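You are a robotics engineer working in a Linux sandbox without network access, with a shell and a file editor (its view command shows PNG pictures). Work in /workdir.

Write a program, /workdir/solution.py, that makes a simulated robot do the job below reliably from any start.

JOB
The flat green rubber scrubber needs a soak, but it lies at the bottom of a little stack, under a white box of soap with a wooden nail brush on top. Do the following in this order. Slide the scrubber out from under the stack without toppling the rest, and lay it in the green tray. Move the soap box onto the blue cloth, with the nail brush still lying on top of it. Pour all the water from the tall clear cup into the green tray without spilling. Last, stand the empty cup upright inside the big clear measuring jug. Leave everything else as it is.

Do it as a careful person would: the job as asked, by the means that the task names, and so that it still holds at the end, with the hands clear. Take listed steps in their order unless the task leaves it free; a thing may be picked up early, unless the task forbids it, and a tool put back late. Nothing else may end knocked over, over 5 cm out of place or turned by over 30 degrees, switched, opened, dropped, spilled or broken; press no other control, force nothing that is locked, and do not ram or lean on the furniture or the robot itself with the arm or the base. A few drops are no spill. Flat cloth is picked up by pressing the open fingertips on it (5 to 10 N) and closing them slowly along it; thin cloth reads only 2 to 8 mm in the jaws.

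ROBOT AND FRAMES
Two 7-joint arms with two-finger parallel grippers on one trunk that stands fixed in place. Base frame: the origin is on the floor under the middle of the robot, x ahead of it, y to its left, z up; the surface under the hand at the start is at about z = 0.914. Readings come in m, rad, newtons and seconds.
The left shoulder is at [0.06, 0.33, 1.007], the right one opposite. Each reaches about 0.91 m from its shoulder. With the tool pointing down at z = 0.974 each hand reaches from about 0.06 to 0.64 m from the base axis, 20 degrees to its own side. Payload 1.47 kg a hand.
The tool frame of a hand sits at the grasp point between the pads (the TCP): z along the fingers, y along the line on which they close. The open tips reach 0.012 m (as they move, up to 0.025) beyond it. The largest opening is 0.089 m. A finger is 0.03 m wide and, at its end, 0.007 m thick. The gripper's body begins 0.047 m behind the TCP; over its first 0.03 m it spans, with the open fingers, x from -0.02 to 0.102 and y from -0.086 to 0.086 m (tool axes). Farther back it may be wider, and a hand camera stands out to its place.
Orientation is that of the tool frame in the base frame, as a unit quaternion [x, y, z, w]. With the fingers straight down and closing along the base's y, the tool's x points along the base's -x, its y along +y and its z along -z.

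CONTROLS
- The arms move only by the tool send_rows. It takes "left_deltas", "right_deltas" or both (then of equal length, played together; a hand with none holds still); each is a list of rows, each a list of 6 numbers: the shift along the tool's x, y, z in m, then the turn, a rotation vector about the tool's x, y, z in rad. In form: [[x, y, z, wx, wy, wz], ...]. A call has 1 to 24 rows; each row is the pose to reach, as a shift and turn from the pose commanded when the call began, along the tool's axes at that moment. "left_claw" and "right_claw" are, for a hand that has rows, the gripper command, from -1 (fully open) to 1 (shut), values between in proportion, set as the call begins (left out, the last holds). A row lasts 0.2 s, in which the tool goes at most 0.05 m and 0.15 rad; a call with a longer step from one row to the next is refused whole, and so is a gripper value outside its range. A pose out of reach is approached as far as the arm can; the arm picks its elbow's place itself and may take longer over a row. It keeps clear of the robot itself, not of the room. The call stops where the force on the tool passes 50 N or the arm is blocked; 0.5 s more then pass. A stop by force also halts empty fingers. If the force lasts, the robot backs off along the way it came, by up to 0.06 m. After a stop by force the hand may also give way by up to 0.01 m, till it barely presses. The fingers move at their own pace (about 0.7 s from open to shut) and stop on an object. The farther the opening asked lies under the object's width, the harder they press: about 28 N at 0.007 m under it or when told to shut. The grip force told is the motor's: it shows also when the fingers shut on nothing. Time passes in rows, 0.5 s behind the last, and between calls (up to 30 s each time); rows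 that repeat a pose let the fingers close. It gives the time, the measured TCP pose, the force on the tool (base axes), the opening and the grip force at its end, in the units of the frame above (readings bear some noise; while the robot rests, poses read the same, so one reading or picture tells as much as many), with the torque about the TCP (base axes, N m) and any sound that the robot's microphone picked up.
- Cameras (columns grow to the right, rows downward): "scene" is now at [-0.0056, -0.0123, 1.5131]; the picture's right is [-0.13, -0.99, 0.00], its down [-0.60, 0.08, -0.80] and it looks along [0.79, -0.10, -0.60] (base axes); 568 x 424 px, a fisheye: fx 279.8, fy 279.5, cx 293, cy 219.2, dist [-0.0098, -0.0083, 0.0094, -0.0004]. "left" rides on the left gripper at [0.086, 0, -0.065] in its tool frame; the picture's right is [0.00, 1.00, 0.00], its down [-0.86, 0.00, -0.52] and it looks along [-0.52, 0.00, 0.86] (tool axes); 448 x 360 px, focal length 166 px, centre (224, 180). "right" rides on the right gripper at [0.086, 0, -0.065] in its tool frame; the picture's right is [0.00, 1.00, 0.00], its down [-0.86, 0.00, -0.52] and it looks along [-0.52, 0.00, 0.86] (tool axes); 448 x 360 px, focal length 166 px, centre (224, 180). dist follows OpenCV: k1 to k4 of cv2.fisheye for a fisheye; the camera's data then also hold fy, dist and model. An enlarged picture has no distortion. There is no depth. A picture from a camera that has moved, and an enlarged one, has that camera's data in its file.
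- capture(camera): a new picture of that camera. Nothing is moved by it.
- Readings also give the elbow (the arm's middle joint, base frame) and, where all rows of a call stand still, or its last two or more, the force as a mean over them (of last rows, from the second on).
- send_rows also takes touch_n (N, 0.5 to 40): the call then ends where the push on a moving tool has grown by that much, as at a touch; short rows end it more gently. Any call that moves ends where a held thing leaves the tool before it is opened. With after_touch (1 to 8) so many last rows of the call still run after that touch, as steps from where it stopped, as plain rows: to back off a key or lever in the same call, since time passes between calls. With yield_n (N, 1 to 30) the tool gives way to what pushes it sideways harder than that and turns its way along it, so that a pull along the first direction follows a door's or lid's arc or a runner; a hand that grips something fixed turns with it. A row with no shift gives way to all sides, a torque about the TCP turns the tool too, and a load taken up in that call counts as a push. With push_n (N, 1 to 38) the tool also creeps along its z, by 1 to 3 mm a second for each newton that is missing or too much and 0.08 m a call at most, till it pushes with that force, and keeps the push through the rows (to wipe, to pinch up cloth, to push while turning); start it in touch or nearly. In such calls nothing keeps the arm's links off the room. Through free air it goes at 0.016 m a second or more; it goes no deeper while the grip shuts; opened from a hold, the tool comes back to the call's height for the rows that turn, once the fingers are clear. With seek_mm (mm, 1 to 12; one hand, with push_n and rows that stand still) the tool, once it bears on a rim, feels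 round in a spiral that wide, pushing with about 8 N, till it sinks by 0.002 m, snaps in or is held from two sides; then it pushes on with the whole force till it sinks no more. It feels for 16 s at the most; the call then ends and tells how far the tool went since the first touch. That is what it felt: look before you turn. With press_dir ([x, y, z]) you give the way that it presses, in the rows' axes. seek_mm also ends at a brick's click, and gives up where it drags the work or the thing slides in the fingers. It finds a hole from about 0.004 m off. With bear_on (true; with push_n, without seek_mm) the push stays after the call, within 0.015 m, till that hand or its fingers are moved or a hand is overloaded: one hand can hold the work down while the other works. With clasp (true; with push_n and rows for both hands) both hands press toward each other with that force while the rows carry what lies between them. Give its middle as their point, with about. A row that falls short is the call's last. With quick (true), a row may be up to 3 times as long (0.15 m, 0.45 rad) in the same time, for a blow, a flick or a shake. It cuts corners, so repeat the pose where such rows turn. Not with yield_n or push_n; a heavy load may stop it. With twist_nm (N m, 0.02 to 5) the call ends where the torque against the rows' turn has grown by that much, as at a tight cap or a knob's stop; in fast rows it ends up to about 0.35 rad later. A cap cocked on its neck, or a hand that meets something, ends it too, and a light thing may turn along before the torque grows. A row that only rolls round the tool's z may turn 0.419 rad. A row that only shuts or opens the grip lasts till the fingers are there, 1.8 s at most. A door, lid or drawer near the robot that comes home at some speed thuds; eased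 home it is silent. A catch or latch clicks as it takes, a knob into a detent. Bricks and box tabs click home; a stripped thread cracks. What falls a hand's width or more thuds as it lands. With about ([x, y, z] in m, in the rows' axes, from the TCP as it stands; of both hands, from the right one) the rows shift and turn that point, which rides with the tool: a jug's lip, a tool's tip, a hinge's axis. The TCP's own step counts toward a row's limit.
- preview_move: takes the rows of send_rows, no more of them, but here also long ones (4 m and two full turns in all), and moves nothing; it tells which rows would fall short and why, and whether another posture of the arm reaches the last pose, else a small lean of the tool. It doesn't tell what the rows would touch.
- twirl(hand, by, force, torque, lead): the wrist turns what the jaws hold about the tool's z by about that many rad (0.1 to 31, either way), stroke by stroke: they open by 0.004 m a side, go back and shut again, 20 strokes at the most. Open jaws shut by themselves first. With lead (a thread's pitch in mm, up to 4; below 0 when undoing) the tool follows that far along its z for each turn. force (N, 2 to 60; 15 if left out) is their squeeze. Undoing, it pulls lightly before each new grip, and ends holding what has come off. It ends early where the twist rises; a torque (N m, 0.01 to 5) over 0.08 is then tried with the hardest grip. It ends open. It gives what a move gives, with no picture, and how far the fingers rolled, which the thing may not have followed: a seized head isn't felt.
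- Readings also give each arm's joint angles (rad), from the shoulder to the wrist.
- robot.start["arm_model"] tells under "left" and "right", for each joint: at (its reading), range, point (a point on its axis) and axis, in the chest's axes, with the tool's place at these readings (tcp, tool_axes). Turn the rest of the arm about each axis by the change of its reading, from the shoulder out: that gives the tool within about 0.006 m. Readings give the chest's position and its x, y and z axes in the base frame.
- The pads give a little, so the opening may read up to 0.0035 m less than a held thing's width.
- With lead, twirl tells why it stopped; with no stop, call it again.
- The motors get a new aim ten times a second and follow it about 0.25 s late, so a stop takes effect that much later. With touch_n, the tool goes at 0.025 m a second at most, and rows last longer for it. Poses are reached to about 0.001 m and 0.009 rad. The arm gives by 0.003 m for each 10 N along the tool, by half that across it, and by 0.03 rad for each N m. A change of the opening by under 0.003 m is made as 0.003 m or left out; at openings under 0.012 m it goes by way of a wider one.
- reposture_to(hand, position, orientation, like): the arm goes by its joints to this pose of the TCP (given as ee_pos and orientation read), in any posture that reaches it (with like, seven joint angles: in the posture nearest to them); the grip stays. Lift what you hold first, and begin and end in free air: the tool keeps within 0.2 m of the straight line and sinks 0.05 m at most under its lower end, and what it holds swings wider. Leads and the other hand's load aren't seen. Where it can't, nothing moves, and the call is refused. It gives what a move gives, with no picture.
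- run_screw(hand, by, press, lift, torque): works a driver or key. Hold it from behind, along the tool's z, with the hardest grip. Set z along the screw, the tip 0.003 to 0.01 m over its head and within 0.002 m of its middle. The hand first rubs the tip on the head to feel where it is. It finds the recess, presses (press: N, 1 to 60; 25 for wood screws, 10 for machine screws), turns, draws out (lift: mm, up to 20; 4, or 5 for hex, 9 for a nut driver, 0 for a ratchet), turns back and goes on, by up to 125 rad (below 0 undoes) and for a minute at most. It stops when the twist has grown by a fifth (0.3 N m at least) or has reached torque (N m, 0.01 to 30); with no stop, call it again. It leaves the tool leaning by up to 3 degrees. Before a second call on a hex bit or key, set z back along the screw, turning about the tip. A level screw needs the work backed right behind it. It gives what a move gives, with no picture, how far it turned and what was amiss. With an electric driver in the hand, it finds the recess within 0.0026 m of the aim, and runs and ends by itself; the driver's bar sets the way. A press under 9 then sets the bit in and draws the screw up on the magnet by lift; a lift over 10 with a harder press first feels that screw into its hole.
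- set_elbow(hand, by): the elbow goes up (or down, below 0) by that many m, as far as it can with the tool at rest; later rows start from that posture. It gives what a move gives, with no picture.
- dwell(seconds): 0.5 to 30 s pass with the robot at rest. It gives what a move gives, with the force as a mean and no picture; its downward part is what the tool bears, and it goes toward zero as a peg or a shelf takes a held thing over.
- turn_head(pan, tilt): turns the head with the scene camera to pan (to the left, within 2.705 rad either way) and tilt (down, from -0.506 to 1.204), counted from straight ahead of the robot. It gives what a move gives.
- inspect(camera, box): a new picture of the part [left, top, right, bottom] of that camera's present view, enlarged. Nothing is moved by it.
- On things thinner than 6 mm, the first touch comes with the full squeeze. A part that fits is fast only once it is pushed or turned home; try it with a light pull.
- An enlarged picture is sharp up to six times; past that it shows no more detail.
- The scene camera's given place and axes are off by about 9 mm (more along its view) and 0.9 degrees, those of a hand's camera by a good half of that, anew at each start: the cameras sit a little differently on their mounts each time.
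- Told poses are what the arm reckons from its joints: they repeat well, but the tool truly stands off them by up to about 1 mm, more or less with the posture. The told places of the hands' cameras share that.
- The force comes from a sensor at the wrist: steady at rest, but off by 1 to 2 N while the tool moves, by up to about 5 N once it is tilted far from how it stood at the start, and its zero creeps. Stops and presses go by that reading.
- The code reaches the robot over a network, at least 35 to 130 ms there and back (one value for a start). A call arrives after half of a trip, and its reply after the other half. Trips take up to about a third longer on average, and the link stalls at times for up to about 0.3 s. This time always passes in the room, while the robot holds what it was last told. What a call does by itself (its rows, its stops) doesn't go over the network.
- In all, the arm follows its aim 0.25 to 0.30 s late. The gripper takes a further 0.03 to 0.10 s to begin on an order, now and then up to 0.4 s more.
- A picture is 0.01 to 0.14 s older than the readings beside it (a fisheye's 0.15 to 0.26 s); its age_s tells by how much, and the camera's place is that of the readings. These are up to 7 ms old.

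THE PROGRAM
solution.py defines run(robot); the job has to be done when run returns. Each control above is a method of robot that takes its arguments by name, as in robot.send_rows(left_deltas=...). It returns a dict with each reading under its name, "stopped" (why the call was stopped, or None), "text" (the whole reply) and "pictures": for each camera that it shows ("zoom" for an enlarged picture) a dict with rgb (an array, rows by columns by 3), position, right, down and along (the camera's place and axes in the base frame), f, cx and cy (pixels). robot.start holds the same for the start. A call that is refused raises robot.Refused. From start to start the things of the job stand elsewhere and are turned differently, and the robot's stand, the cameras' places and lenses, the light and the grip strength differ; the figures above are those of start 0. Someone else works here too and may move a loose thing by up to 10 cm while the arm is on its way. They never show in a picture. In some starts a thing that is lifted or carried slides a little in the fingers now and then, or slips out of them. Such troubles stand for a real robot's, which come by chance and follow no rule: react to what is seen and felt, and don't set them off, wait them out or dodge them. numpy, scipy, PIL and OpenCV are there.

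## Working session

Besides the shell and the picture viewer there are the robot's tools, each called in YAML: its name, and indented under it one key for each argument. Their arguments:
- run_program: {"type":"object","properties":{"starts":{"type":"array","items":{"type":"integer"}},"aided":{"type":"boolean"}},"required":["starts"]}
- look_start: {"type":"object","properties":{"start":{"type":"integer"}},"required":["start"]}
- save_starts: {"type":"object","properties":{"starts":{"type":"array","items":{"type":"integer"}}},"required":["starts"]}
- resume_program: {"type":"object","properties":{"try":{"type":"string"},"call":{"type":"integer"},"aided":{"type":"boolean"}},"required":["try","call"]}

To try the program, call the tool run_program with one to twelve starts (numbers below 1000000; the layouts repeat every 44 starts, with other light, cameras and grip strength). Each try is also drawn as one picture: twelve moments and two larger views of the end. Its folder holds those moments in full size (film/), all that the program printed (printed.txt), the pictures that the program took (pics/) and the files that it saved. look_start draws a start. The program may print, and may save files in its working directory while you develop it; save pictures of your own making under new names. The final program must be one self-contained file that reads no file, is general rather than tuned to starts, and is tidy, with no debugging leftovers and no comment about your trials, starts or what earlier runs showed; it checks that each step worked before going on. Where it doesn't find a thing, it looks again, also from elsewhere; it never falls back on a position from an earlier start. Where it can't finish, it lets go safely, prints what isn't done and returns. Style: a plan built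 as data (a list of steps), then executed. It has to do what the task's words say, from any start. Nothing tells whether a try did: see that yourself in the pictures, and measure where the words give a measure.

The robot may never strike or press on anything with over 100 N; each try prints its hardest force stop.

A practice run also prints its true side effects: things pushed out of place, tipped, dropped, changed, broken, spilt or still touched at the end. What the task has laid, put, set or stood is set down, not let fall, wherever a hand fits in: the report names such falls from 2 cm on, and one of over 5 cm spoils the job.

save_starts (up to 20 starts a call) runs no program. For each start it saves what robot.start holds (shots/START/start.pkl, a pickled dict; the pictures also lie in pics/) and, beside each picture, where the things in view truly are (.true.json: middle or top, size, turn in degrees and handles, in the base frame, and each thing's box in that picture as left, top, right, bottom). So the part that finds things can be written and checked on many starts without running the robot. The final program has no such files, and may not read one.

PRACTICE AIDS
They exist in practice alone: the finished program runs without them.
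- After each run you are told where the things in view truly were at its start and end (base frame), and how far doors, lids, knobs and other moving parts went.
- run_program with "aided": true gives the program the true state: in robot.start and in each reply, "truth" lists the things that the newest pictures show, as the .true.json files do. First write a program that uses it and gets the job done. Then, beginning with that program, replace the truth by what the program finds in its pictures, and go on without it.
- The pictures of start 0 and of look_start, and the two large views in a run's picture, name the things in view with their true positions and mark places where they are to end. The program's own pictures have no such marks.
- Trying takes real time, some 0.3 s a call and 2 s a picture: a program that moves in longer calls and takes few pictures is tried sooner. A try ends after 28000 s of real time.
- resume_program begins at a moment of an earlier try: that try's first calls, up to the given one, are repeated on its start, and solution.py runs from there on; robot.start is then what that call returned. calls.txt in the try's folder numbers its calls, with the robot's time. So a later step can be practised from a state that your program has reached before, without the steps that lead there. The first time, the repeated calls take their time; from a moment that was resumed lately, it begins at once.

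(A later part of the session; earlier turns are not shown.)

```bash
cd /workdir; ls; ls dev; cat dev/build.sh; wc -l dev/p*.py; cat dev/p0_head.py dev/p1_camera.py
```

```text
__pycache__
dev
pics
runs
shots
solution.py
start0
tmp
arm.py
base.py
build.sh
c1.py
c2.py
c3.py
c4.py
c5.py
c6.py
c7.py
c8.py
c9.py
cam.py
data.py
e1.py
fake.py
kin.py
lg.sh
log.py
mont.py
offline.py
old_fit_box.txt
old_handle.txt
p0_head.py
p1_camera.py
p2_find.py
p3_arm.py
p4_rig.py
p5_plan.py
p6_scene.py
p7_job.py
replay.py
summ.py
t1.py
t2.py
t3.py
t4.py
t5.py
t6.py
t7.py
vv.py
x1.py
x2.py
x3.py
x4.py
x5.py
x6.py
x7.py
#!/bin/bash
# usage: build.sh [extra parts]
cd /workdir/dev
: > ../solution.py
first=1
for p in p0_head p1_camera p2_find p3_arm p4_rig p5_plan p6_scene p7_job "$@"; do
  [ $first = 1 ] || printf '\n\n' >> ../solution.py
  first=0
  python3 -c "import sys;sys.stdout.write(open('$p.py').read().strip('\n')+'\n')" >> ../solution.py
done
python3 -m py_compile ../solution.py && wc -l ../solution.py
   51 dev/p0_head.py
  192 dev/p1_camera.py
  202 dev/p2_find.py
  124 dev/p3_arm.py
  153 dev/p4_rig.py
  184 dev/p5_plan.py
  121 dev/p6_scene.py
  358 dev/p7_job.py
 1385 total
"""Soak the scrubber: slide it out of the stack into the tray, move the soap box onto the cloth,
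pour the cup into the tray and stand the cup in the jug."""
import copy
import itertools
from dataclasses import dataclass, replace
from functools import cached_property, partial
from typing import Callable

import cv2
import numpy as np
from scipy.spatial.distance import cdist
from scipy.spatial.transform import Rotation as Rot

COUNTER = 0.914
UP = np.array([0.0, 0.0, 1.0])
HANDS = {"left": 1, "right": -1}
WIDEST = 0.089


class Trouble(Exception):
    """A step did not go as planned and may be tried again."""


def unit(vector):
    return np.asarray(vector, float) / np.linalg.norm(vector)


def turn_z(degrees):
    c, s = np.cos(np.radians(degrees)), np.sin(np.radians(degrees))
    return np.array([[c, -s, 0], [s, c, 0], [0, 0, 1.0]])


def tool(heading, pitch):
    """Tool axes with the fingers pitched down from a compass heading and the camera on their upper side."""
    c, s = np.cos(np.radians(pitch)), np.sin(np.radians(pitch))
    return turn_z(heading) @ np.array([[s, 0, c], [0, -1, 0], [c, 0, -s]])


def at_height(point, z):
    return np.array([point[0], point[1], z])


def apart(a, b):
    """The level distance between two points."""
    return float(np.hypot(a[0] - b[0], a[1] - b[1]))


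def wrap(degrees, period=360):
    return (degrees + period / 2) % period - period / 2


class View:
    """A pinhole picture with its camera; mount is a correction of the camera's turn and place."""

    def __init__(self, camera, picture, mount=np.zeros(6)):
        self.camera = camera
        self.picture = picture
        self.rgb = np.asarray(picture["rgb"], np.float32)
        self.height, self.width = self.rgb.shape[:2]
        self.centre = np.array([picture["cx"], picture["cy"]]) - 0.5
        self.focal = picture["f"]
        self.free = np.ones((self.height, self.width), np.float32)
        self.maps = {}
        self.correct(mount)

    def correct(self, mount):
        told = np.array([self.picture[axis] for axis in ("right", "down", "along")], float)
        self.axes = Rot.from_rotvec(mount[:3]).as_matrix() @ told
        self.eye = np.array(self.picture["position"]) + mount[3:] @ told

    def depth(self, points):
        return (np.asarray(points) - self.eye) @ self.axes[2]

    def project(self, points):
        local = (np.asarray(points) - self.eye) @ self.axes.T
        return self.centre + self.focal * local[..., :2] / np.maximum(local[..., 2:], 1e-3)

    def rays(self, pixels):
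        return (np.asarray(pixels) - self.centre) / self.focal @ self.axes[:2] + self.axes[2]

    def ground(self, pixels, z=COUNTER):
        """Where the rays through these pixels meet the height z."""
        rays = self.rays(pixels)
        return self.eye + rays * ((z - self.eye[2]) / np.minimum(rays[..., 2:], -1e-3))

    def sample(self, image, pixels):
        """The image at these pixels (an array of rows by columns by 2); zero outside it."""
        pixels = np.clip(pixels, -1e4, 1e4).astype(np.float32)
        return cv2.remap(image, pixels[..., 0], pixels[..., 1], cv2.INTER_LINEAR)

    def hide(self, middles, radii):
        """Marks what lies behind these balls as not seen."""
        rays = self.rays(np.dstack(np.meshgrid(np.arange(1.5, self.width, 4), np.arange(1.5, self.height, 4))))
        offsets = middles - self.eye
        tangents = np.sum(offsets ** 2, 1) - radii ** 2
        ahead = rays @ offsets[tangents > 0].T / np.linalg.norm(rays, axis=2, keepdims=True)
        clear = cv2.erode((ahead < np.sqrt(tangents[tangents > 0])).all(2).astype(np.float32), np.ones((3, 3)))
        self.free *= cv2.resize(clear, (self.width, self.height), interpolation=cv2.INTER_NEAREST)

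    def without(self, *solids):
        """The same view, but blind where these convex solids (given by their corners) stand in the way."""
        other = copy.copy(self)
        other.maps, other.free = {"chroma": self.chroma()}, self.free.copy()
        for corners in solids:
            if self.depth(corners).min() > 0.01:
                cv2.fillConvexPoly(other.free, cv2.convexHull(self.project(corners).round().astype(np.int32)), 0)
        return other

    def chroma(self):
        """Colour as a complex number, red and blue against green, with the counter's grey at zero."""
        if "chroma" not in self.maps:
            shade = np.log(blur(self.rgb, 0.8) + 6)
            colour, grey = shade[..., 0] - shade[..., 1] + 1j * (shade[..., 2] - shade[..., 1]), 0
            for reach in (0.2, 0.1):
                near = colour[(np.abs(colour - grey) < reach) & (shade[..., 1] > 4.3)]
                if len(near) > 500:
                    grey = complex(np.median(near.real), np.median(near.imag))
            self.maps["chroma"] = colour - grey
        return self.maps["chroma"]

    def coloured(self, hue, hue_span, saturation):
        """How fully each pixel has this colour, from 0 to 1."""
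        if hue not in self.maps:
            colour = self.chroma() * np.exp(-1j * np.radians(hue))
            stray = np.abs(colour.imag) / (0.02 + np.abs(colour.real) * np.tan(np.radians(hue_span)))
            self.maps[hue] = (np.clip(colour.real / saturation, 0, 1) * np.clip(3 - 2.5 * stray, 0, 1)).astype(np.float32)
        return self.maps[hue]

    def speckle(self):
        """The local contrast, that of the bare counter, and the pixels that are grey enough to be the counter."""
        if "speckle" not in self.maps:
            grey = self.rgb.mean(2)
            plain = (np.abs(blur(self.chroma().real, 1.5) + 1j * blur(self.chroma().imag, 1.5)) < 0.09) & (blur(grey, 2) > 60)
            plain = cv2.erode(plain.astype(np.float32), np.ones((5, 5))) * self.free
            contrast = blur(np.abs(blur(grey, 0.8) - blur(grey, 2.0)), 2.5) + 0.2
            self.maps["speckle"] = contrast, np.percentile(contrast[plain > 0], 60) if plain.any() else 1.0, plain
        return self.maps["speckle"]

    def veil(self):
        """Two layers: how much of the speckle is lost (0 to 1) where that can be told, and where it can."""
        if "veil" not in self.maps:
            contrast, usual, plain = self.speckle()
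            self.maps["veil"] = np.dstack([np.clip(np.log(usual / contrast) / 0.8, 0, 1) * plain, plain]).astype(np.float32)
        return self.maps["veil"]

    def slopes(self):
        """The brightness gradient, scaled by the local contrast so that faint and strong edges count alike."""
        if "slopes" not in self.maps:
            grey = blur(self.rgb.mean(2), 1.0)
            slopes = np.dstack([np.gradient(grey, axis=1), np.gradient(grey, axis=0)])
            size = blur(np.linalg.norm(slopes, axis=2), 3) + 0.3
            self.maps["slopes"] = (slopes * (self.free / size)[..., None]).astype(np.float32)
        return self.maps["slopes"]


def blur(image, sigma):
    return cv2.GaussianBlur(image, (0, 0), sigma)


def grid(x_range, y_range, step, z=COUNTER):
    x, y = np.meshgrid(np.arange(*x_range, step), np.arange(*y_range, step), indexing="ij")
    return np.dstack([x, y, np.full_like(x, z)])


def counter_grain(view, plan, step):
    """The speckle of the bare counter as seen from straight above, and where the view shows it."""
    pixels = view.project(plan)
    coarseness = max(0.3, 0.4 * step * view.focal / view.depth(view.ground([view.width / 2, view.height / 2])))
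    rgb = view.sample(blur(view.rgb, coarseness), pixels)
    grey = rgb.mean(2)
    tint = blur(rgb, 1.5) / (np.median(view.rgb.reshape(-1, 3), 0) + 1)
    bare = (view.sample(view.free, pixels) > 0.99) & (blur(grey, 2) > 45) & (np.ptp(tint, axis=2) < 0.15 * tint.mean(2))
    shade = np.log(grey + 10)
    return blur(shade, 0.7) - blur(shade, 4), bare


def speckle_matches(views, reach):
    """Pixels at which two views show the same patch of the counter, looked for within this reach."""
    step, half = 0.0015, 16
    plan = grid((0.26, 0.8), (-0.75, 0.75), step)
    grains = [counter_grain(view, plan, step) for view in views]
    margin = int(reach / step)
    rim = half + margin
    matches = []
    for (a, (grain_a, bare_a)), (b, (grain_b, bare_b)) in itertools.combinations(zip(views, grains), 2):
        if np.allclose(a.eye, b.eye, atol=0.01):
            continue
        common = cv2.blur((bare_a & bare_b).astype(np.float32), (2 * half + 1,) * 2) > 0.98
        first, second = [], []
        for i, j in np.argwhere(common[rim:-rim:half, rim:-rim:half]) * half + rim:
            score = cv2.matchTemplate(grain_b[i - rim:i + rim + 1, j - rim:j + rim + 1],
                                      grain_a[i - half:i + half + 1, j - half:j + half + 1], cv2.TM_CCOEFF_NORMED)
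            u, v = np.unravel_index(score.argmax(), score.shape)
            if score[u, v] > 0.55 and 0 < min(u, v) and max(u, v) < 2 * margin:
                shift = [u - margin + vertex(*score[u - 1:u + 2, v]), v - margin + vertex(*score[u, v - 1:v + 2]), 0]
                first.append(plan[i, j])
                second.append(plan[i, j] + step * np.array(shift))
        if len(first) >= 4:
            matches.append((a, b, a.project(first), b.project(second)))
    return matches


def vertex(before, peak, after):
    return 0.5 * (before - after) / min(before - 2 * peak + after, -1e-9)


def ground_slope(view, pixels):
    """Where these pixels lie on the counter, and how that changes with the view's correction."""
    points = view.ground(pixels)
    rays = points - view.eye
    moves = np.concatenate([np.cross(rays[:, None], view.axes), np.broadcast_to(view.axes, (len(rays), 3, 3))], 1)
    moves = moves - rays[:, None] * moves[..., 2:] / rays[:, None, 2:]
    return points[:, :2].ravel(), moves[..., :2].transpose(0, 2, 1).reshape(-1, 6)


def calibrate(views):
    """The camera corrections that make all views agree on the counter's speckle, and the misfit that is left.

    Each view from a hand gets a small correction of its own as well, for the play of the arm."""
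    cameras = sorted({view.camera for view in views})
    spread = np.array([[0.01] * 3 + [0.007] * 3] * len(cameras)
                      + [[1e-4] * 6 if view.camera == "scene" else [0.0015] * 3 + [0.0005] * 3 for view in views])
    blocks = {view: [cameras.index(view.camera), len(cameras) + i] for i, view in enumerate(views)}
    guess, gaps = np.zeros_like(spread), []
    for reach, scales in ((0.035, np.geomspace(0.02, 0.001, 8)), (0.006, np.geomspace(0.001, 0.0003, 5))):
        matches = speckle_matches(views, reach)
        for scale in scales:
            normal, pull, gaps = np.diag(spread.ravel() ** -2), guess.ravel() / spread.ravel() ** 2, []
            for a, b, in_a, in_b in matches:
                (at_a, slope_a), (at_b, slope_b) = ground_slope(a, in_a), ground_slope(b, in_b)
                slope = np.zeros((len(at_a), len(guess), 6))
                slope[:, blocks[a]] += slope_a[:, None]
                slope[:, blocks[b]] -= slope_b[:, None]
                slope, gap = slope.reshape(len(at_a), -1), at_a - at_b
                weighted = slope.T / (4 * (scale ** 2 + gap ** 2))
                normal, pull = normal + weighted @ slope, pull + weighted @ gap
                gaps.extend(np.abs(gap))
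            guess -= np.linalg.solve(normal, pull).reshape(guess.shape)
            for view in views:
                view.correct(guess[blocks[view]].sum(0))
    return dict(zip(cameras, guess)), np.median(gaps) if len(gaps) > 200 else np.inf
```

```bash
cd /workdir; cat dev/p2_find.py
```

```text
def lift(flat, z):
    """Points in space from level places given as complex numbers."""
    return np.stack(np.broadcast_arrays(flat.real, flat.imag, z), -1)


def placed(poses, flat):
    return (poses[:, :1] + 1j * poses[:, 1:2]) + flat * np.exp(1j * np.radians(poses[:, 2:3]))


def around(pose, spans, steps):
    axes = [middle + step * np.arange(-round(span / step), round(span / step) + 1) for middle, span, step in zip(pose, spans, steps)]
    return np.stack(np.meshgrid(*axes, indexing="ij"), -1).reshape(-1, len(pose))


def scores_of(score, poses):
    return np.concatenate([score(poses[i:i + 2000]) for i in range(0, len(poses), 2000)])


def best_near(score, pose, spans, steps):
    poses = around(pose, spans, steps)
    return poses[scores_of(score, poses).argmax()]


def peaks(poses, scores, spacing, count):
    """The best poses that lie at least this far apart or are turned clearly differently."""
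    found = []
    for _ in range(count):
        found.append(poses[scores.argmax()])
        alike = (np.linalg.norm(poses[:, :2] - found[-1][:2], axis=1) < spacing) & (np.abs(wrap(poses[:, 2] - found[-1][2])) < 20)
        scores = np.where(alike, -np.inf, scores)
    return found


def showing(views, poses, z):
    """The views that show at least some of these places."""
    points = lift(placed(poses, np.zeros(1)), z)[::1 + len(poses) // 2000]
    return [view for view in views if view.sample(view.free, view.project(points)).any()]


def rounded(length, width, radius):
    """A rectangle with round corners whose length lies along y."""
    angles = np.radians(np.arange(0, 360, 15) + 7.5)
    way = np.column_stack([np.cos(angles), np.sin(angles)])
    return np.sign(way) * [width / 2 - radius, length / 2 - radius] + radius * way


class Prism:
    """An upright coloured shape: its outline (anticlockwise), the heights of the coloured part and its colour."""
    sure = 0.5

    def __init__(self, corners, low, high, hue, hue_span, saturation, period):
        ring = np.vstack([corners, corners[:1]])
        along = np.r_[0, np.cumsum(np.linalg.norm(np.diff(ring, axis=0), axis=1))]
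        spots = np.linspace(0, along[-1], 96, endpoint=False)
        self.outline = np.interp(spots, along, ring[:, 0]) + 1j * np.interp(spots, along, ring[:, 1])
        self.normals = -1j * (np.roll(self.outline, -1) - np.roll(self.outline, 1))
        self.normals /= np.abs(self.normals)
        self.size = np.abs(self.outline).max()
        self.low, self.high, self.period = low, high, period
        self.colour = (hue, hue_span, saturation)

    def filled(self, views, floor, poses):
        """How much of the colour there is about these places."""
        rings = np.abs(self.outline).min() * np.outer((0.45, 0.9), np.exp(2j * np.pi * np.arange(8) / 8)).ravel()
        points, found, seen = lift(placed(poses, rings), floor + self.high), 0, 0.2
        for view in views:
            free = view.sample(view.free, view.project(points))
            found, seen = found + (free * view.sample(view.coloured(*self.colour), view.project(points))).mean(1), seen + free.mean(1)
        return found / seen

    def edge(self, views, floor, gap, poses):
        """How much of the outline has the colour inside and not outside, and how much of it is in view."""
        every = 3 if gap > 0.004 else 1
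        outline = placed(poses, self.outline[::every])
        normals = self.normals[::every] * np.exp(1j * np.radians(poses[:, 2:3]))
        found, seen = 0, 0
        for view in views:
            facing = (normals.conj() * (complex(*view.eye[:2]) - outline)).real > 0
            z = floor + np.where(facing, self.low, self.high)
            inner, outer = (view.project(lift(outline + side * gap * normals, z)) for side in (-1, 1))
            free, colour = view.sample(view.free, inner) * view.sample(view.free, outer), view.coloured(*self.colour)
            found = found + (free * (view.sample(colour, inner) - view.sample(colour, outer))).mean(1)
            seen = seen + free.mean(1)
        return found, seen

    def search(self, views, floor, places):
        """The pose (x, y, degrees) about these places that suits the pictures best, and how well (0 to 1)."""
        def score(step):
            return lambda poses: self.edge(views, floor, max(step, 0.0012), poses)[0]

        def steps(step):
            return np.array([step, step, np.degrees(step / self.size)])

        guesses = peaks(places, scores_of(partial(self.filled, views, floor), places), 1.5 * self.size, 3)
        poses = np.vstack([around(guess, (0.6 * self.size, 0.6 * self.size, self.period / 2), steps(self.size / 10)) for guess in guesses])
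        views = showing(views, poses, floor) or views
        fits = peaks(poses, scores_of(score(self.size / 10), poses), self.size / 2, 5)
        for step in np.geomspace(self.size / 20, 0.0004, 5):
            fits = [best_near(score(step), pose, 3 * steps(step), steps(step)) for pose in fits]
        found, seen = self.edge(views, floor, max(0.003, self.size / 20), np.array(fits))
        best = found.argmax()
        return fits[best], found[best] / max(seen[best], 0.3)


def edge_strength(view, points):
    """The strength of a steady edge along short curves; points are poses by curves by samples by 3."""
    pixels = view.project(points)
    along = np.gradient(pixels, axis=2)
    across = np.stack([-along[..., 1], along[..., 0]], -1) / (np.linalg.norm(along, axis=-1, keepdims=True) + 1e-6)
    slopes = view.sample(view.slopes(), pixels.reshape(len(pixels), -1, 2)).reshape(pixels.shape)
    return np.abs(np.sum(slopes * across, -1).mean(2))


@dataclass(frozen=True)
class Vessel:
    """A clear round shape that widens from its foot to its rim."""
    foot: float
    rim: float
    height: float
    sure, period = 0.5, 1e-6

    def radius(self, z):
        return self.foot + (self.rim - self.foot) * z / self.height

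    def facing(self, view, middle):
        """The level direction to the camera, and the angle from there to the vessel's outline."""
        offset = complex(*view.eye[:2]) - middle
        return offset / np.abs(offset), np.arccos(np.clip(self.radius(view.eye[2] - COUNTER) / np.abs(offset), 0, 1))

    def veil(self, views, poses):
        """How much duller the counter's speckle is through both walls than beside them."""
        heights = np.linspace(0.08, 0.92, 8)[:, None] * self.height
        radii = self.radius(heights)
        middle = (poses[:, 0] + 1j * poses[:, 1])[:, None, None]
        sums = np.zeros((4, 2, len(poses)))
        for view in views:
            toward, edge = self.facing(view, middle)
            slant = np.clip(np.abs(complex(*view.eye[:2]) - middle[:, 0, 0]) / (view.eye[2] - COUNTER) / 0.2 - 1.5, 0, 1)
            parts = [(radii * np.exp(1j * edge * np.linspace(-0.72, 0.72, 7)), heights),
                     ((radii + [0.005, 0.012]) * np.exp(1j * edge), heights), ((radii + [0.005, 0.012]) * np.exp(-1j * edge), heights),
                     ((self.foot + np.array([[0.005], [0.012]])) * np.exp(1j * edge * np.linspace(-0.8, 0.8, 5)), 0.0)]
            for total, (flat, z) in zip(sums, parts):
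                pixels = view.project(lift(middle + toward * flat, COUNTER + z)).reshape(len(poses), -1, 2)
                total += slant * view.sample(view.veil(), pixels).mean(1).T
        body = sums[0, 0] / (sums[0, 1] + 0.1)
        beside = (sums[1:, 0] + 0.05 * body) / (sums[1:, 1] + 0.1)
        return body - 0.5 * (beside.mean(0) + beside.max(0))

    def edges(self, views, poses):
        """How clearly the pictures show the rim, the sides and the foot."""
        middle = (poses[:, 0] + 1j * poses[:, 1])[:, None, None]
        heights = np.linspace(0, self.height, 36).reshape(3, 12)
        strengths = []
        for view in views:
            toward, edge = self.facing(view, middle)
            curves = [(self.rim * np.exp(2j * np.pi * np.arange(120).reshape(10, 12) / 120) + 0 * middle, self.height),
                      (self.foot * toward * np.exp(1j * np.linspace(-1.4, 1.4, 36).reshape(3, 12)), 0.003)]
            curves += [(self.radius(heights) * toward * np.exp(1j * side * edge), heights) for side in (-1, 1)]
            points = np.concatenate([lift(middle + flat, COUNTER + z) for flat, z in curves], 1)
            strengths.append(edge_strength(view, points).mean(1))
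        return np.mean(strengths, 0)

    def fit(self, views, guess):
        axis = lift(np.full((1, 5), complex(*guess[:2])), COUNTER + np.linspace(0, self.height, 5))
        views = [view for view in views if view.sample(view.free, view.project(axis)).mean() > 0.5]
        if not views:
            return guess, 0.0
        for span, step in ((0.018, 0.0012), (0.0012, 0.0004)):
            guess = best_near(lambda poses: self.edges(views, poses) + 0.3 * self.veil(views, poses), guess, (span, span, 0), (step, step, 1))
        return guess, (self.edges(views, guess[None])[0] + self.veil(views, guess[None])[0]) / 2

    def search(self, views, floor, places):
        """The place that suits the pictures best, and how well, tried where the speckle is dullest."""
        guesses = peaks(places, scores_of(partial(self.veil, views), places), 0.04, 4)
        return max((self.fit(views, guess) for guess in guesses), key=lambda fit: fit[1])


SCRUBBER = Prism(np.array([(48.5, -1.4), (44.8, 4.7), (40, 8.4), (-32.2, 40.1), (-35.5, 40.4), (-38.8, 38), (-43.1, 24.8),
                           (-47.5, 9.5), (-48.8, -2.5), (-47.1, -14.6), (-42.7, -23.3), (-33.3, -32.1), (-21.3, -37.5),
                           (-7, -40.4), (7.2, -38.6), (21.4, -33.2), (32.4, -25.5), (41.8, -16.8), (47.2, -8)]) / 1000,
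                 0.002, 0.012, 233, 9, 0.7, 360)
BRUSH_ON_BOX = Prism(rounded(0.095, 0.036, 0.012), 0.053, 0.065, 304, 12, 0.36, 180)
TRAY = Prism(rounded(0.2, 0.15, 0.014), 0.004, 0.04, 193, 18, 0.14, 180)
CLOTH = Prism(rounded(0.265, 0.265, 0.004), 0.002, 0.004, 126, 12, 0.5, 90)
CUP = Vessel(0.027, 0.0364, 0.145)
JUG = Vessel(0.05, 0.0597, 0.145)
FLOOR_PLAN = ((0.2, 0.95), (-0.85, 0.85), 0.002)


def bare_counter(views):
    """Where views from different places agree on the speckle, so that nothing opaque lies there."""
    grains = [counter_grain(view, grid(*FLOOR_PLAN), FLOOR_PLAN[2]) for view in views]
    grains = [(np.tanh(grain / 0.03), bare) for grain, bare in grains]
    agreed, votes = 0, 0.2
    for (a, (grain_a, bare_a)), (b, (grain_b, bare_b)) in itertools.combinations(zip(views, grains), 2):
        if np.linalg.norm(a.eye - b.eye) > 0.1:
            match = blur(grain_a * grain_b, 4) / np.sqrt(blur(grain_a ** 2, 4) * blur(grain_b ** 2, 4) + 1e-4)
            agreed, votes = agreed + np.maximum(match, 0) ** 2 * (bare_a & bare_b), votes + (bare_a & bare_b)
    bare = cv2.morphologyEx((agreed / votes > 0.17).astype(np.uint8), cv2.MORPH_OPEN, np.ones((7, 7)))
    return cv2.morphologyEx(bare, cv2.MORPH_CLOSE, np.ones((11, 11)))
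```

```bash
cd /workdir; cat dev/p3_arm.py dev/p4_rig.py
```

```text
def skew(a):
    return np.array([[0, -a[2], a[1]], [a[2], 0, -a[0]], [-a[1], a[0], 0.0]])


def chain(link, start, end, radius, count):
    return [(link, *np.add(start, np.subtract(end, start) * t), radius) for t in np.linspace(0, 1, count)]


# Balls that cover the links of an arm that points straight up: link, place from the shoulder, radius.
LINK_BALLS = np.array(
    chain(1, (0, -0.03, 0), (0, 0.03, 0), 0.075, 2) + chain(1, (0, 0, 0.08), (0, 0, 0.22), 0.065, 3)
    + chain(2, (0.053, -0.035, 0.293), (0.053, 0.035, 0.293), 0.06, 2)
    + chain(3, (0.01, 0, 0.35), (-0.025, 0, 0.41), 0.06, 2) + chain(3, (-0.025, 0, 0.47), (-0.025, 0, 0.58), 0.052, 3)
    + chain(4, (-0.025, -0.03, 0.636), (-0.025, 0.03, 0.636), 0.05, 2)
    + chain(5, (-0.101, 0, 0.63), (-0.101, 0, 0.72), 0.045, 3) + chain(5, (-0.06, 0, 0.636), (-0.06, 0, 0.67), 0.045, 2))


def tip_reach(opening):
    """How far the fingertips stand out beyond the TCP."""
    return np.sqrt(0.055 ** 2 - (opening / 2 - 0.0082) ** 2) - 0.030


def hand_balls(opening):
    """Balls that cover a gripper with its camera, in the tool frame; the fingers come first."""
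    y, tip = opening / 2, tip_reach(opening)
    sides = (-1, 1)
    balls = [(x, s * (y + 0.0035), tip - back, 0.0035) for s in sides for x in (-0.0125, 0, 0.0125) for back in (0.003, 0.012)]
    balls += [(x, s * (y + 0.007), tip - back, 0.007) for s in sides for x in (-0.009, 0.009) for back in (0.022, 0.034)]
    balls += [(x, s * (y + 0.01), tip - 0.046, 0.009) for s in sides for x in (-0.007, 0.007)]
    for s in sides:
        balls += [(0, s * (y + 0.024), tip - 0.063, 0.011), (0, s * (0.046 + 0.68 * y), 1.4 * tip - 0.09, 0.011),
                  (0, s * (0.04 + 0.45 * y), 0.7 * tip - 0.093, 0.011), (0, s * 0.026, -0.08, 0.029), (0, s * 0.02, -0.113, 0.035)]
        balls += [(x, s * out, -0.059, 0.012) for x in (-0.012, 0.012) for out in (0.012, 0.041)]
    balls += [(0, 0, -0.155, 0.05), (-0.04, 0, -0.105, 0.026), (0.094, 0, -0.085, 0.022), (0.06, 0, -0.115, 0.011)]
    return np.array(balls)


FINGER_BALLS, SEEN_BALLS, HAND_BALLS = 24, 42, 46


class Arm:
    """Kinematics of one arm, for many postures at once."""

    def __init__(self, model, chest):
        self.ref = np.array(model["at"])
        self.low, self.high = np.array(model["range"]).T
        self.points = np.array(model["point"]) + chest
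        self.axes = np.array([unit(a) for a in model["axis"]])
        self.cross = np.array([skew(a) for a in self.axes])
        self.tcp = np.array(model["tcp"]) + chest
        self.tool = Rot.from_matrix(np.array(model["tool_axes"]).T).as_matrix()
        self.shoulder = self.points[0]
        turn, shift = self.links(np.zeros((1, 7)))
        self.ball_link = LINK_BALLS[:, 0].astype(int)
        upright = LINK_BALLS[:, 1:4] + self.shoulder - shift[0, self.ball_link]
        self.ball_place = np.einsum("bji,bj->bi", turn[0, self.ball_link], upright)

    def links(self, q):
        turn, shift = np.tile(np.eye(3), (len(q), 1, 1)), np.zeros((len(q), 3))
        turns, shifts = [], []
        for i, k in enumerate(self.cross):
            angle = (q[:, i] - self.ref[i])[:, None, None]
            after = turn @ (np.eye(3) + np.sin(angle) * k + (1 - np.cos(angle)) * (k @ k))
            turn, shift = after, shift + (turn - after) @ self.points[i]
            turns.append(turn)
            shifts.append(shift)
        return np.stack(turns, 1), np.stack(shifts, 1)

    def pose(self, q):
        turn, shift = self.links(q)
        return turn[:, 6] @ self.tcp + shift[:, 6], turn[:, 6] @ self.tool

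    def track(self, q, pos, rot, rounds=2):
        """The postures that the least joint motion from q gives at these poses, and by how much they miss."""
        for left in range(rounds, -1, -1):
            turn, shift = self.links(q)
            at = turn[:, 6] @ self.tcp + shift[:, 6]
            error = np.hstack([pos - at, Rot.from_matrix(rot @ (turn[:, 6] @ self.tool).transpose(0, 2, 1)).as_rotvec()])
            if not left:
                return q, np.linalg.norm(error * [1, 1, 1, 0.2, 0.2, 0.2], axis=1)
            axes = np.einsum("njab,jb->nja", turn, self.axes)
            points = np.einsum("njab,jb->nja", turn, self.points) + shift
            jac = np.concatenate([np.cross(axes, at[:, None] - points), axes], 2)
            step = (jac @ np.linalg.solve(jac.transpose(0, 2, 1) @ jac + 1e-4 * np.eye(6), error[..., None]))[..., 0]
            q = q + step / np.maximum(1, np.abs(step).max(1, keepdims=True) / 0.5)

    def balls(self, q, opening):
        """Middles and radii of the balls that cover the hand and then the links."""
        turn, shift = self.links(q)
        hand = hand_balls(opening)
        on_hand = np.einsum("nab,kb->nka", turn[:, 6], hand[:, :3] @ self.tool.T + self.tcp) + shift[:, 6, None]
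        on_links = np.einsum("nkab,kb->nka", turn[:, self.ball_link], self.ball_place) + shift[:, self.ball_link]
        return np.concatenate([on_hand, on_links], 1), np.r_[hand[:, 3], LINK_BALLS[:, 4]]

    def glide(self, q, pos, rot, step=0.025):
        """Yields the postures on the straight way from the postures q to these poses, and by how much they miss."""
        start, start_rot = self.pose(q)
        turn = Rot.from_matrix(rot @ start_rot.transpose(0, 2, 1)).as_rotvec()
        count = int(max(np.linalg.norm(pos - start, axis=1).max(), np.linalg.norm(turn, axis=1).max() / 6) / step) + 1
        for part in np.arange(1, count + 1) / count:
            q, miss = self.track(q, start + part * (pos - start), Rot.from_rotvec(part * turn).as_matrix() @ start_rot)
            yield q, miss

    def reach(self, q, pos, rot):
        """Postures like q at these poses, with the roll of the tool left to the last joint."""
        change = self.pose(q)[1].transpose(0, 2, 1) @ rot
        roll = np.arctan2(change[:, 1, 0] - change[:, 0, 1], change[:, 0, 0] + change[:, 1, 1])
        q = q + np.outer(roll * (self.axes[6] @ self.tool[:, 2]), np.eye(7)[6])
        for q, _ in self.glide(q, pos, rot, 0.04):
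            pass
        q = self.track(q, pos, rot, 4)[0]
        q[:, 6] = wrap(q[:, 6], 2 * np.pi)
        return q

    def swivels(self, q, angles):
        """Postures with the tool where q has it and the elbow swung to the sides."""
        pos, rot = self.pose(q[None])
        postures = np.tile(q, (len(angles), 1))
        for _ in range(20):
            postures[:, 0] += np.array(angles) / 10
            postures = self.track(postures, pos, rot)[0]
        return postures


HIGH = COUNTER + 0.26
HEAD = {"pan": 0.0, "tilt": 0.85}
HAND_CAMERA = np.array([0.086, 0, -0.065])


def home(hand):
    return np.array([0.45, 0.44 * HANDS[hand], 1.22]), tool(0, 60)


def between(start, end, parts):
    turn = Rot.from_matrix(end[1] @ start[1].T).as_rotvec()
    return [(start[0] + part * (end[0] - start[0]), Rot.from_rotvec(part * turn).as_matrix() @ start[1]) for part in parts]


def row_count(start, end, pace):
    """The rows that a move needs at this pace, in metres a row; a turn may go three times as fast, in radians."""
    angle = Rot.from_matrix(end[1] @ start[1].T).magnitude()
    return int(max(np.linalg.norm(end[0] - start[0]), angle / 3) / pace) + 1


class Rig:
    """The robot's controls in terms of the base frame."""

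    def __init__(self, robot):
        self.robot = robot
        self.readings = dict(robot.start)
        self.arms = {hand: Arm(robot.start["arm_model"][hand], np.array(robot.start["chest position"])) for hand in HANDS}
        self.aims = {hand: self.pose(hand) for hand in HANDS}
        self.mounts = {camera: np.zeros(6) for camera in ("scene", *HANDS)}
        self.rested = False
        self.head_picture = None
        self.homes = {}
        for hand, arm in self.arms.items():
            pos, rot = home(hand)
            self.homes[hand] = arm.reach(np.array([[0, -0.62, 0, 2.07, 0, 1.18, 0]]), pos[None], rot[None])[0]

    def call(self, control, **arguments):
        try:
            reply = getattr(self.robot, control)(**arguments)
        except self.robot.Refused as refusal:
            raise Trouble(f"{control} was refused: {refusal}") from None
        self.readings.update(reply)
        self.rested = control in ("dwell", "capture", "inspect")
        return reply

    def pose(self, hand):
        return np.array(self.readings[f"{hand}_ee_pos"]), Rot.from_quat(self.readings[f"{hand}_orientation"]).as_matrix()

    def joints(self, hand):
        return np.array(self.readings[f"{hand}_joint angles"])

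    def width(self, hand):
        return self.readings[f"{hand}_grip_width"]

    def balls(self, hand):
        middles, radii = self.arms[hand].balls(self.joints(hand)[None], self.width(hand))
        return middles[0], radii

    def weight(self, hand):
        return -self.call("dwell", seconds=1.0)[f"{hand}_force"][2]

    def follow(self, hand, poses, touch=None):
        """Plays the poses as rows. Tells whether a touch ended them; any other stop is a trouble."""
        for first in range(0, len(poses), 24):
            (origin, axes), part = self.aims[hand], poses[first:first + 24]
            rows = [np.r_[(pos - origin) @ axes, Rot.from_matrix(axes.T @ rot).as_rotvec()].tolist() for pos, rot in part]
            stopped = self.call("send_rows", **{f"{hand}_deltas": rows}, **({"touch_n": touch} if touch else {}))["stopped"]
            arrived = not stopped and np.linalg.norm(self.pose(hand)[0] - part[-1][0]) < 0.008
            self.aims[hand] = part[-1] if arrived else self.pose(hand)
            if touch and stopped and "as much as was asked" in stopped:
                return True
            if not arrived:
                raise Trouble(stopped or f"the {hand} hand fell short")
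        return False

    def move(self, hand, pos, rot, pace=0.045, guard=None):
        """A straight move that starts and ends softly; with a guard it must not meet a push of that size."""
        start, end = self.aims[hand], (np.asarray(pos), rot)
        count = int(1.6 * row_count(start, end, pace)) + 1
        count = min(count, max(24, int(1.6 * row_count(start, end, 0.047)) + 1))
        if self.follow(hand, between(start, end, (1 - np.cos(np.pi * np.arange(1, count + 1) / count)) / 2), guard):
            raise Trouble(f"the {hand} hand met something")

    def sweep(self, hand, stops):
        """Goes through poses without halting; each stop is a position, axes and a pace."""
        poses = [self.aims[hand]]
        for pos, rot, pace in stops:
            count = row_count(poses[-1], (pos, rot), pace)
            poses += between(poses[-1], (pos, rot), np.arange(1, count + 1) / count)
        self.follow(hand, poses[1:])

    def lower(self, hand, depth):
        """Goes down slowly until what is held touches; tells how far it went, or None if nothing was there."""
        pos, rot = self.aims[hand]
        count = int(depth / 0.0015) + 1
        if self.follow(hand, [(pos - UP * depth * i / count, rot) for i in range(1, count + 1)], touch=3.0):
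            return pos[2] - self.pose(hand)[0][2]
        return None

    def grip(self, hand, opening):
        claw = float(np.clip(1 - 2 * opening / WIDEST, -1, 1))
        self.call("send_rows", **{f"{hand}_deltas": [[0.0] * 6], f"{hand}_claw": claw})
        self.call("dwell", seconds=0.5)
        return self.width(hand)

    def swing(self, hand, pos, rot, posture):
        """Goes by the joints to a pose in free air."""
        stopped = self.call("reposture_to", hand=hand, position=[float(v) for v in pos],
                            orientation=Rot.from_matrix(rot).as_quat().tolist(), like=posture.tolist())["stopped"]
        self.aims[hand] = self.pose(hand) if stopped else (np.asarray(pos), rot)
        if stopped:
            raise Trouble(stopped)

    def go_home(self, hand):
        if np.abs(self.joints(hand) - self.homes[hand]).max() > 0.1:
            self.swing(hand, *home(hand), self.homes[hand])

    def face_counter(self):
        self.call("turn_head", **HEAD)
        self.call("dwell", seconds=0.5)
        self.head_picture = self.call("capture", camera="scene")["pictures"]["scene"]

    def look(self, camera, point=None, radius=0.2):
        """A view from a camera: the whole of a hand's picture, or the part within a radius of a point, enlarged."""
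        if not self.rested:
            self.call("dwell", seconds=0.5)
        if point is None:
            picture = self.call("capture", camera=camera)["pictures"][camera]
        else:
            picture = self.call("inspect", camera=camera, box=self.box_around(camera, point, radius))["pictures"]["zoom"]
        view = View(camera, picture, self.mounts[camera])
        for hand in HANDS:
            middles, radii = self.balls(hand)
            view.hide(*((middles[:SEEN_BALLS], radii[:SEEN_BALLS]) if hand == camera else (middles, radii + 0.005)))
        return view

    def box_around(self, camera, point, radius):
        picture = self.head_picture if camera == "scene" else self.robot.start["pictures"][camera]
        size = np.array(np.shape(picture["rgb"])[1::-1])
        eye, axes = np.array(picture["position"]), np.array([picture[axis] for axis in ("right", "down", "along")])
        if camera != "scene":
            then = Rot.from_quat(self.robot.start[f"{camera}_orientation"]).as_matrix()
            pos, rot = self.pose(camera)
            eye, axes = pos + rot @ HAND_CAMERA, axes @ then @ rot.T
        local = Rot.from_rotvec(self.mounts[camera][:3]).apply(axes @ (point - eye) - self.mounts[camera][3:])
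        if picture.get("model") == "fisheye":
            off_axis = np.linalg.norm(local[:2]) + 1e-9
            slope, half = local[:2] / off_axis * np.arctan2(off_axis, local[2]), radius / np.linalg.norm(local) * np.ones(2)
        else:
            slope, half = local[:2] / max(local[2], 0.02), radius / max(local[2], 0.02) * size / size[1]
        half = np.clip(half * picture["f"], size / 12, size / 2)
        middle = np.clip([picture["cx"], picture["cy"]] + picture["f"] * slope, half, size - half)
        return [int(round(v)) for v in (*(middle - half), *(middle + half))]
```

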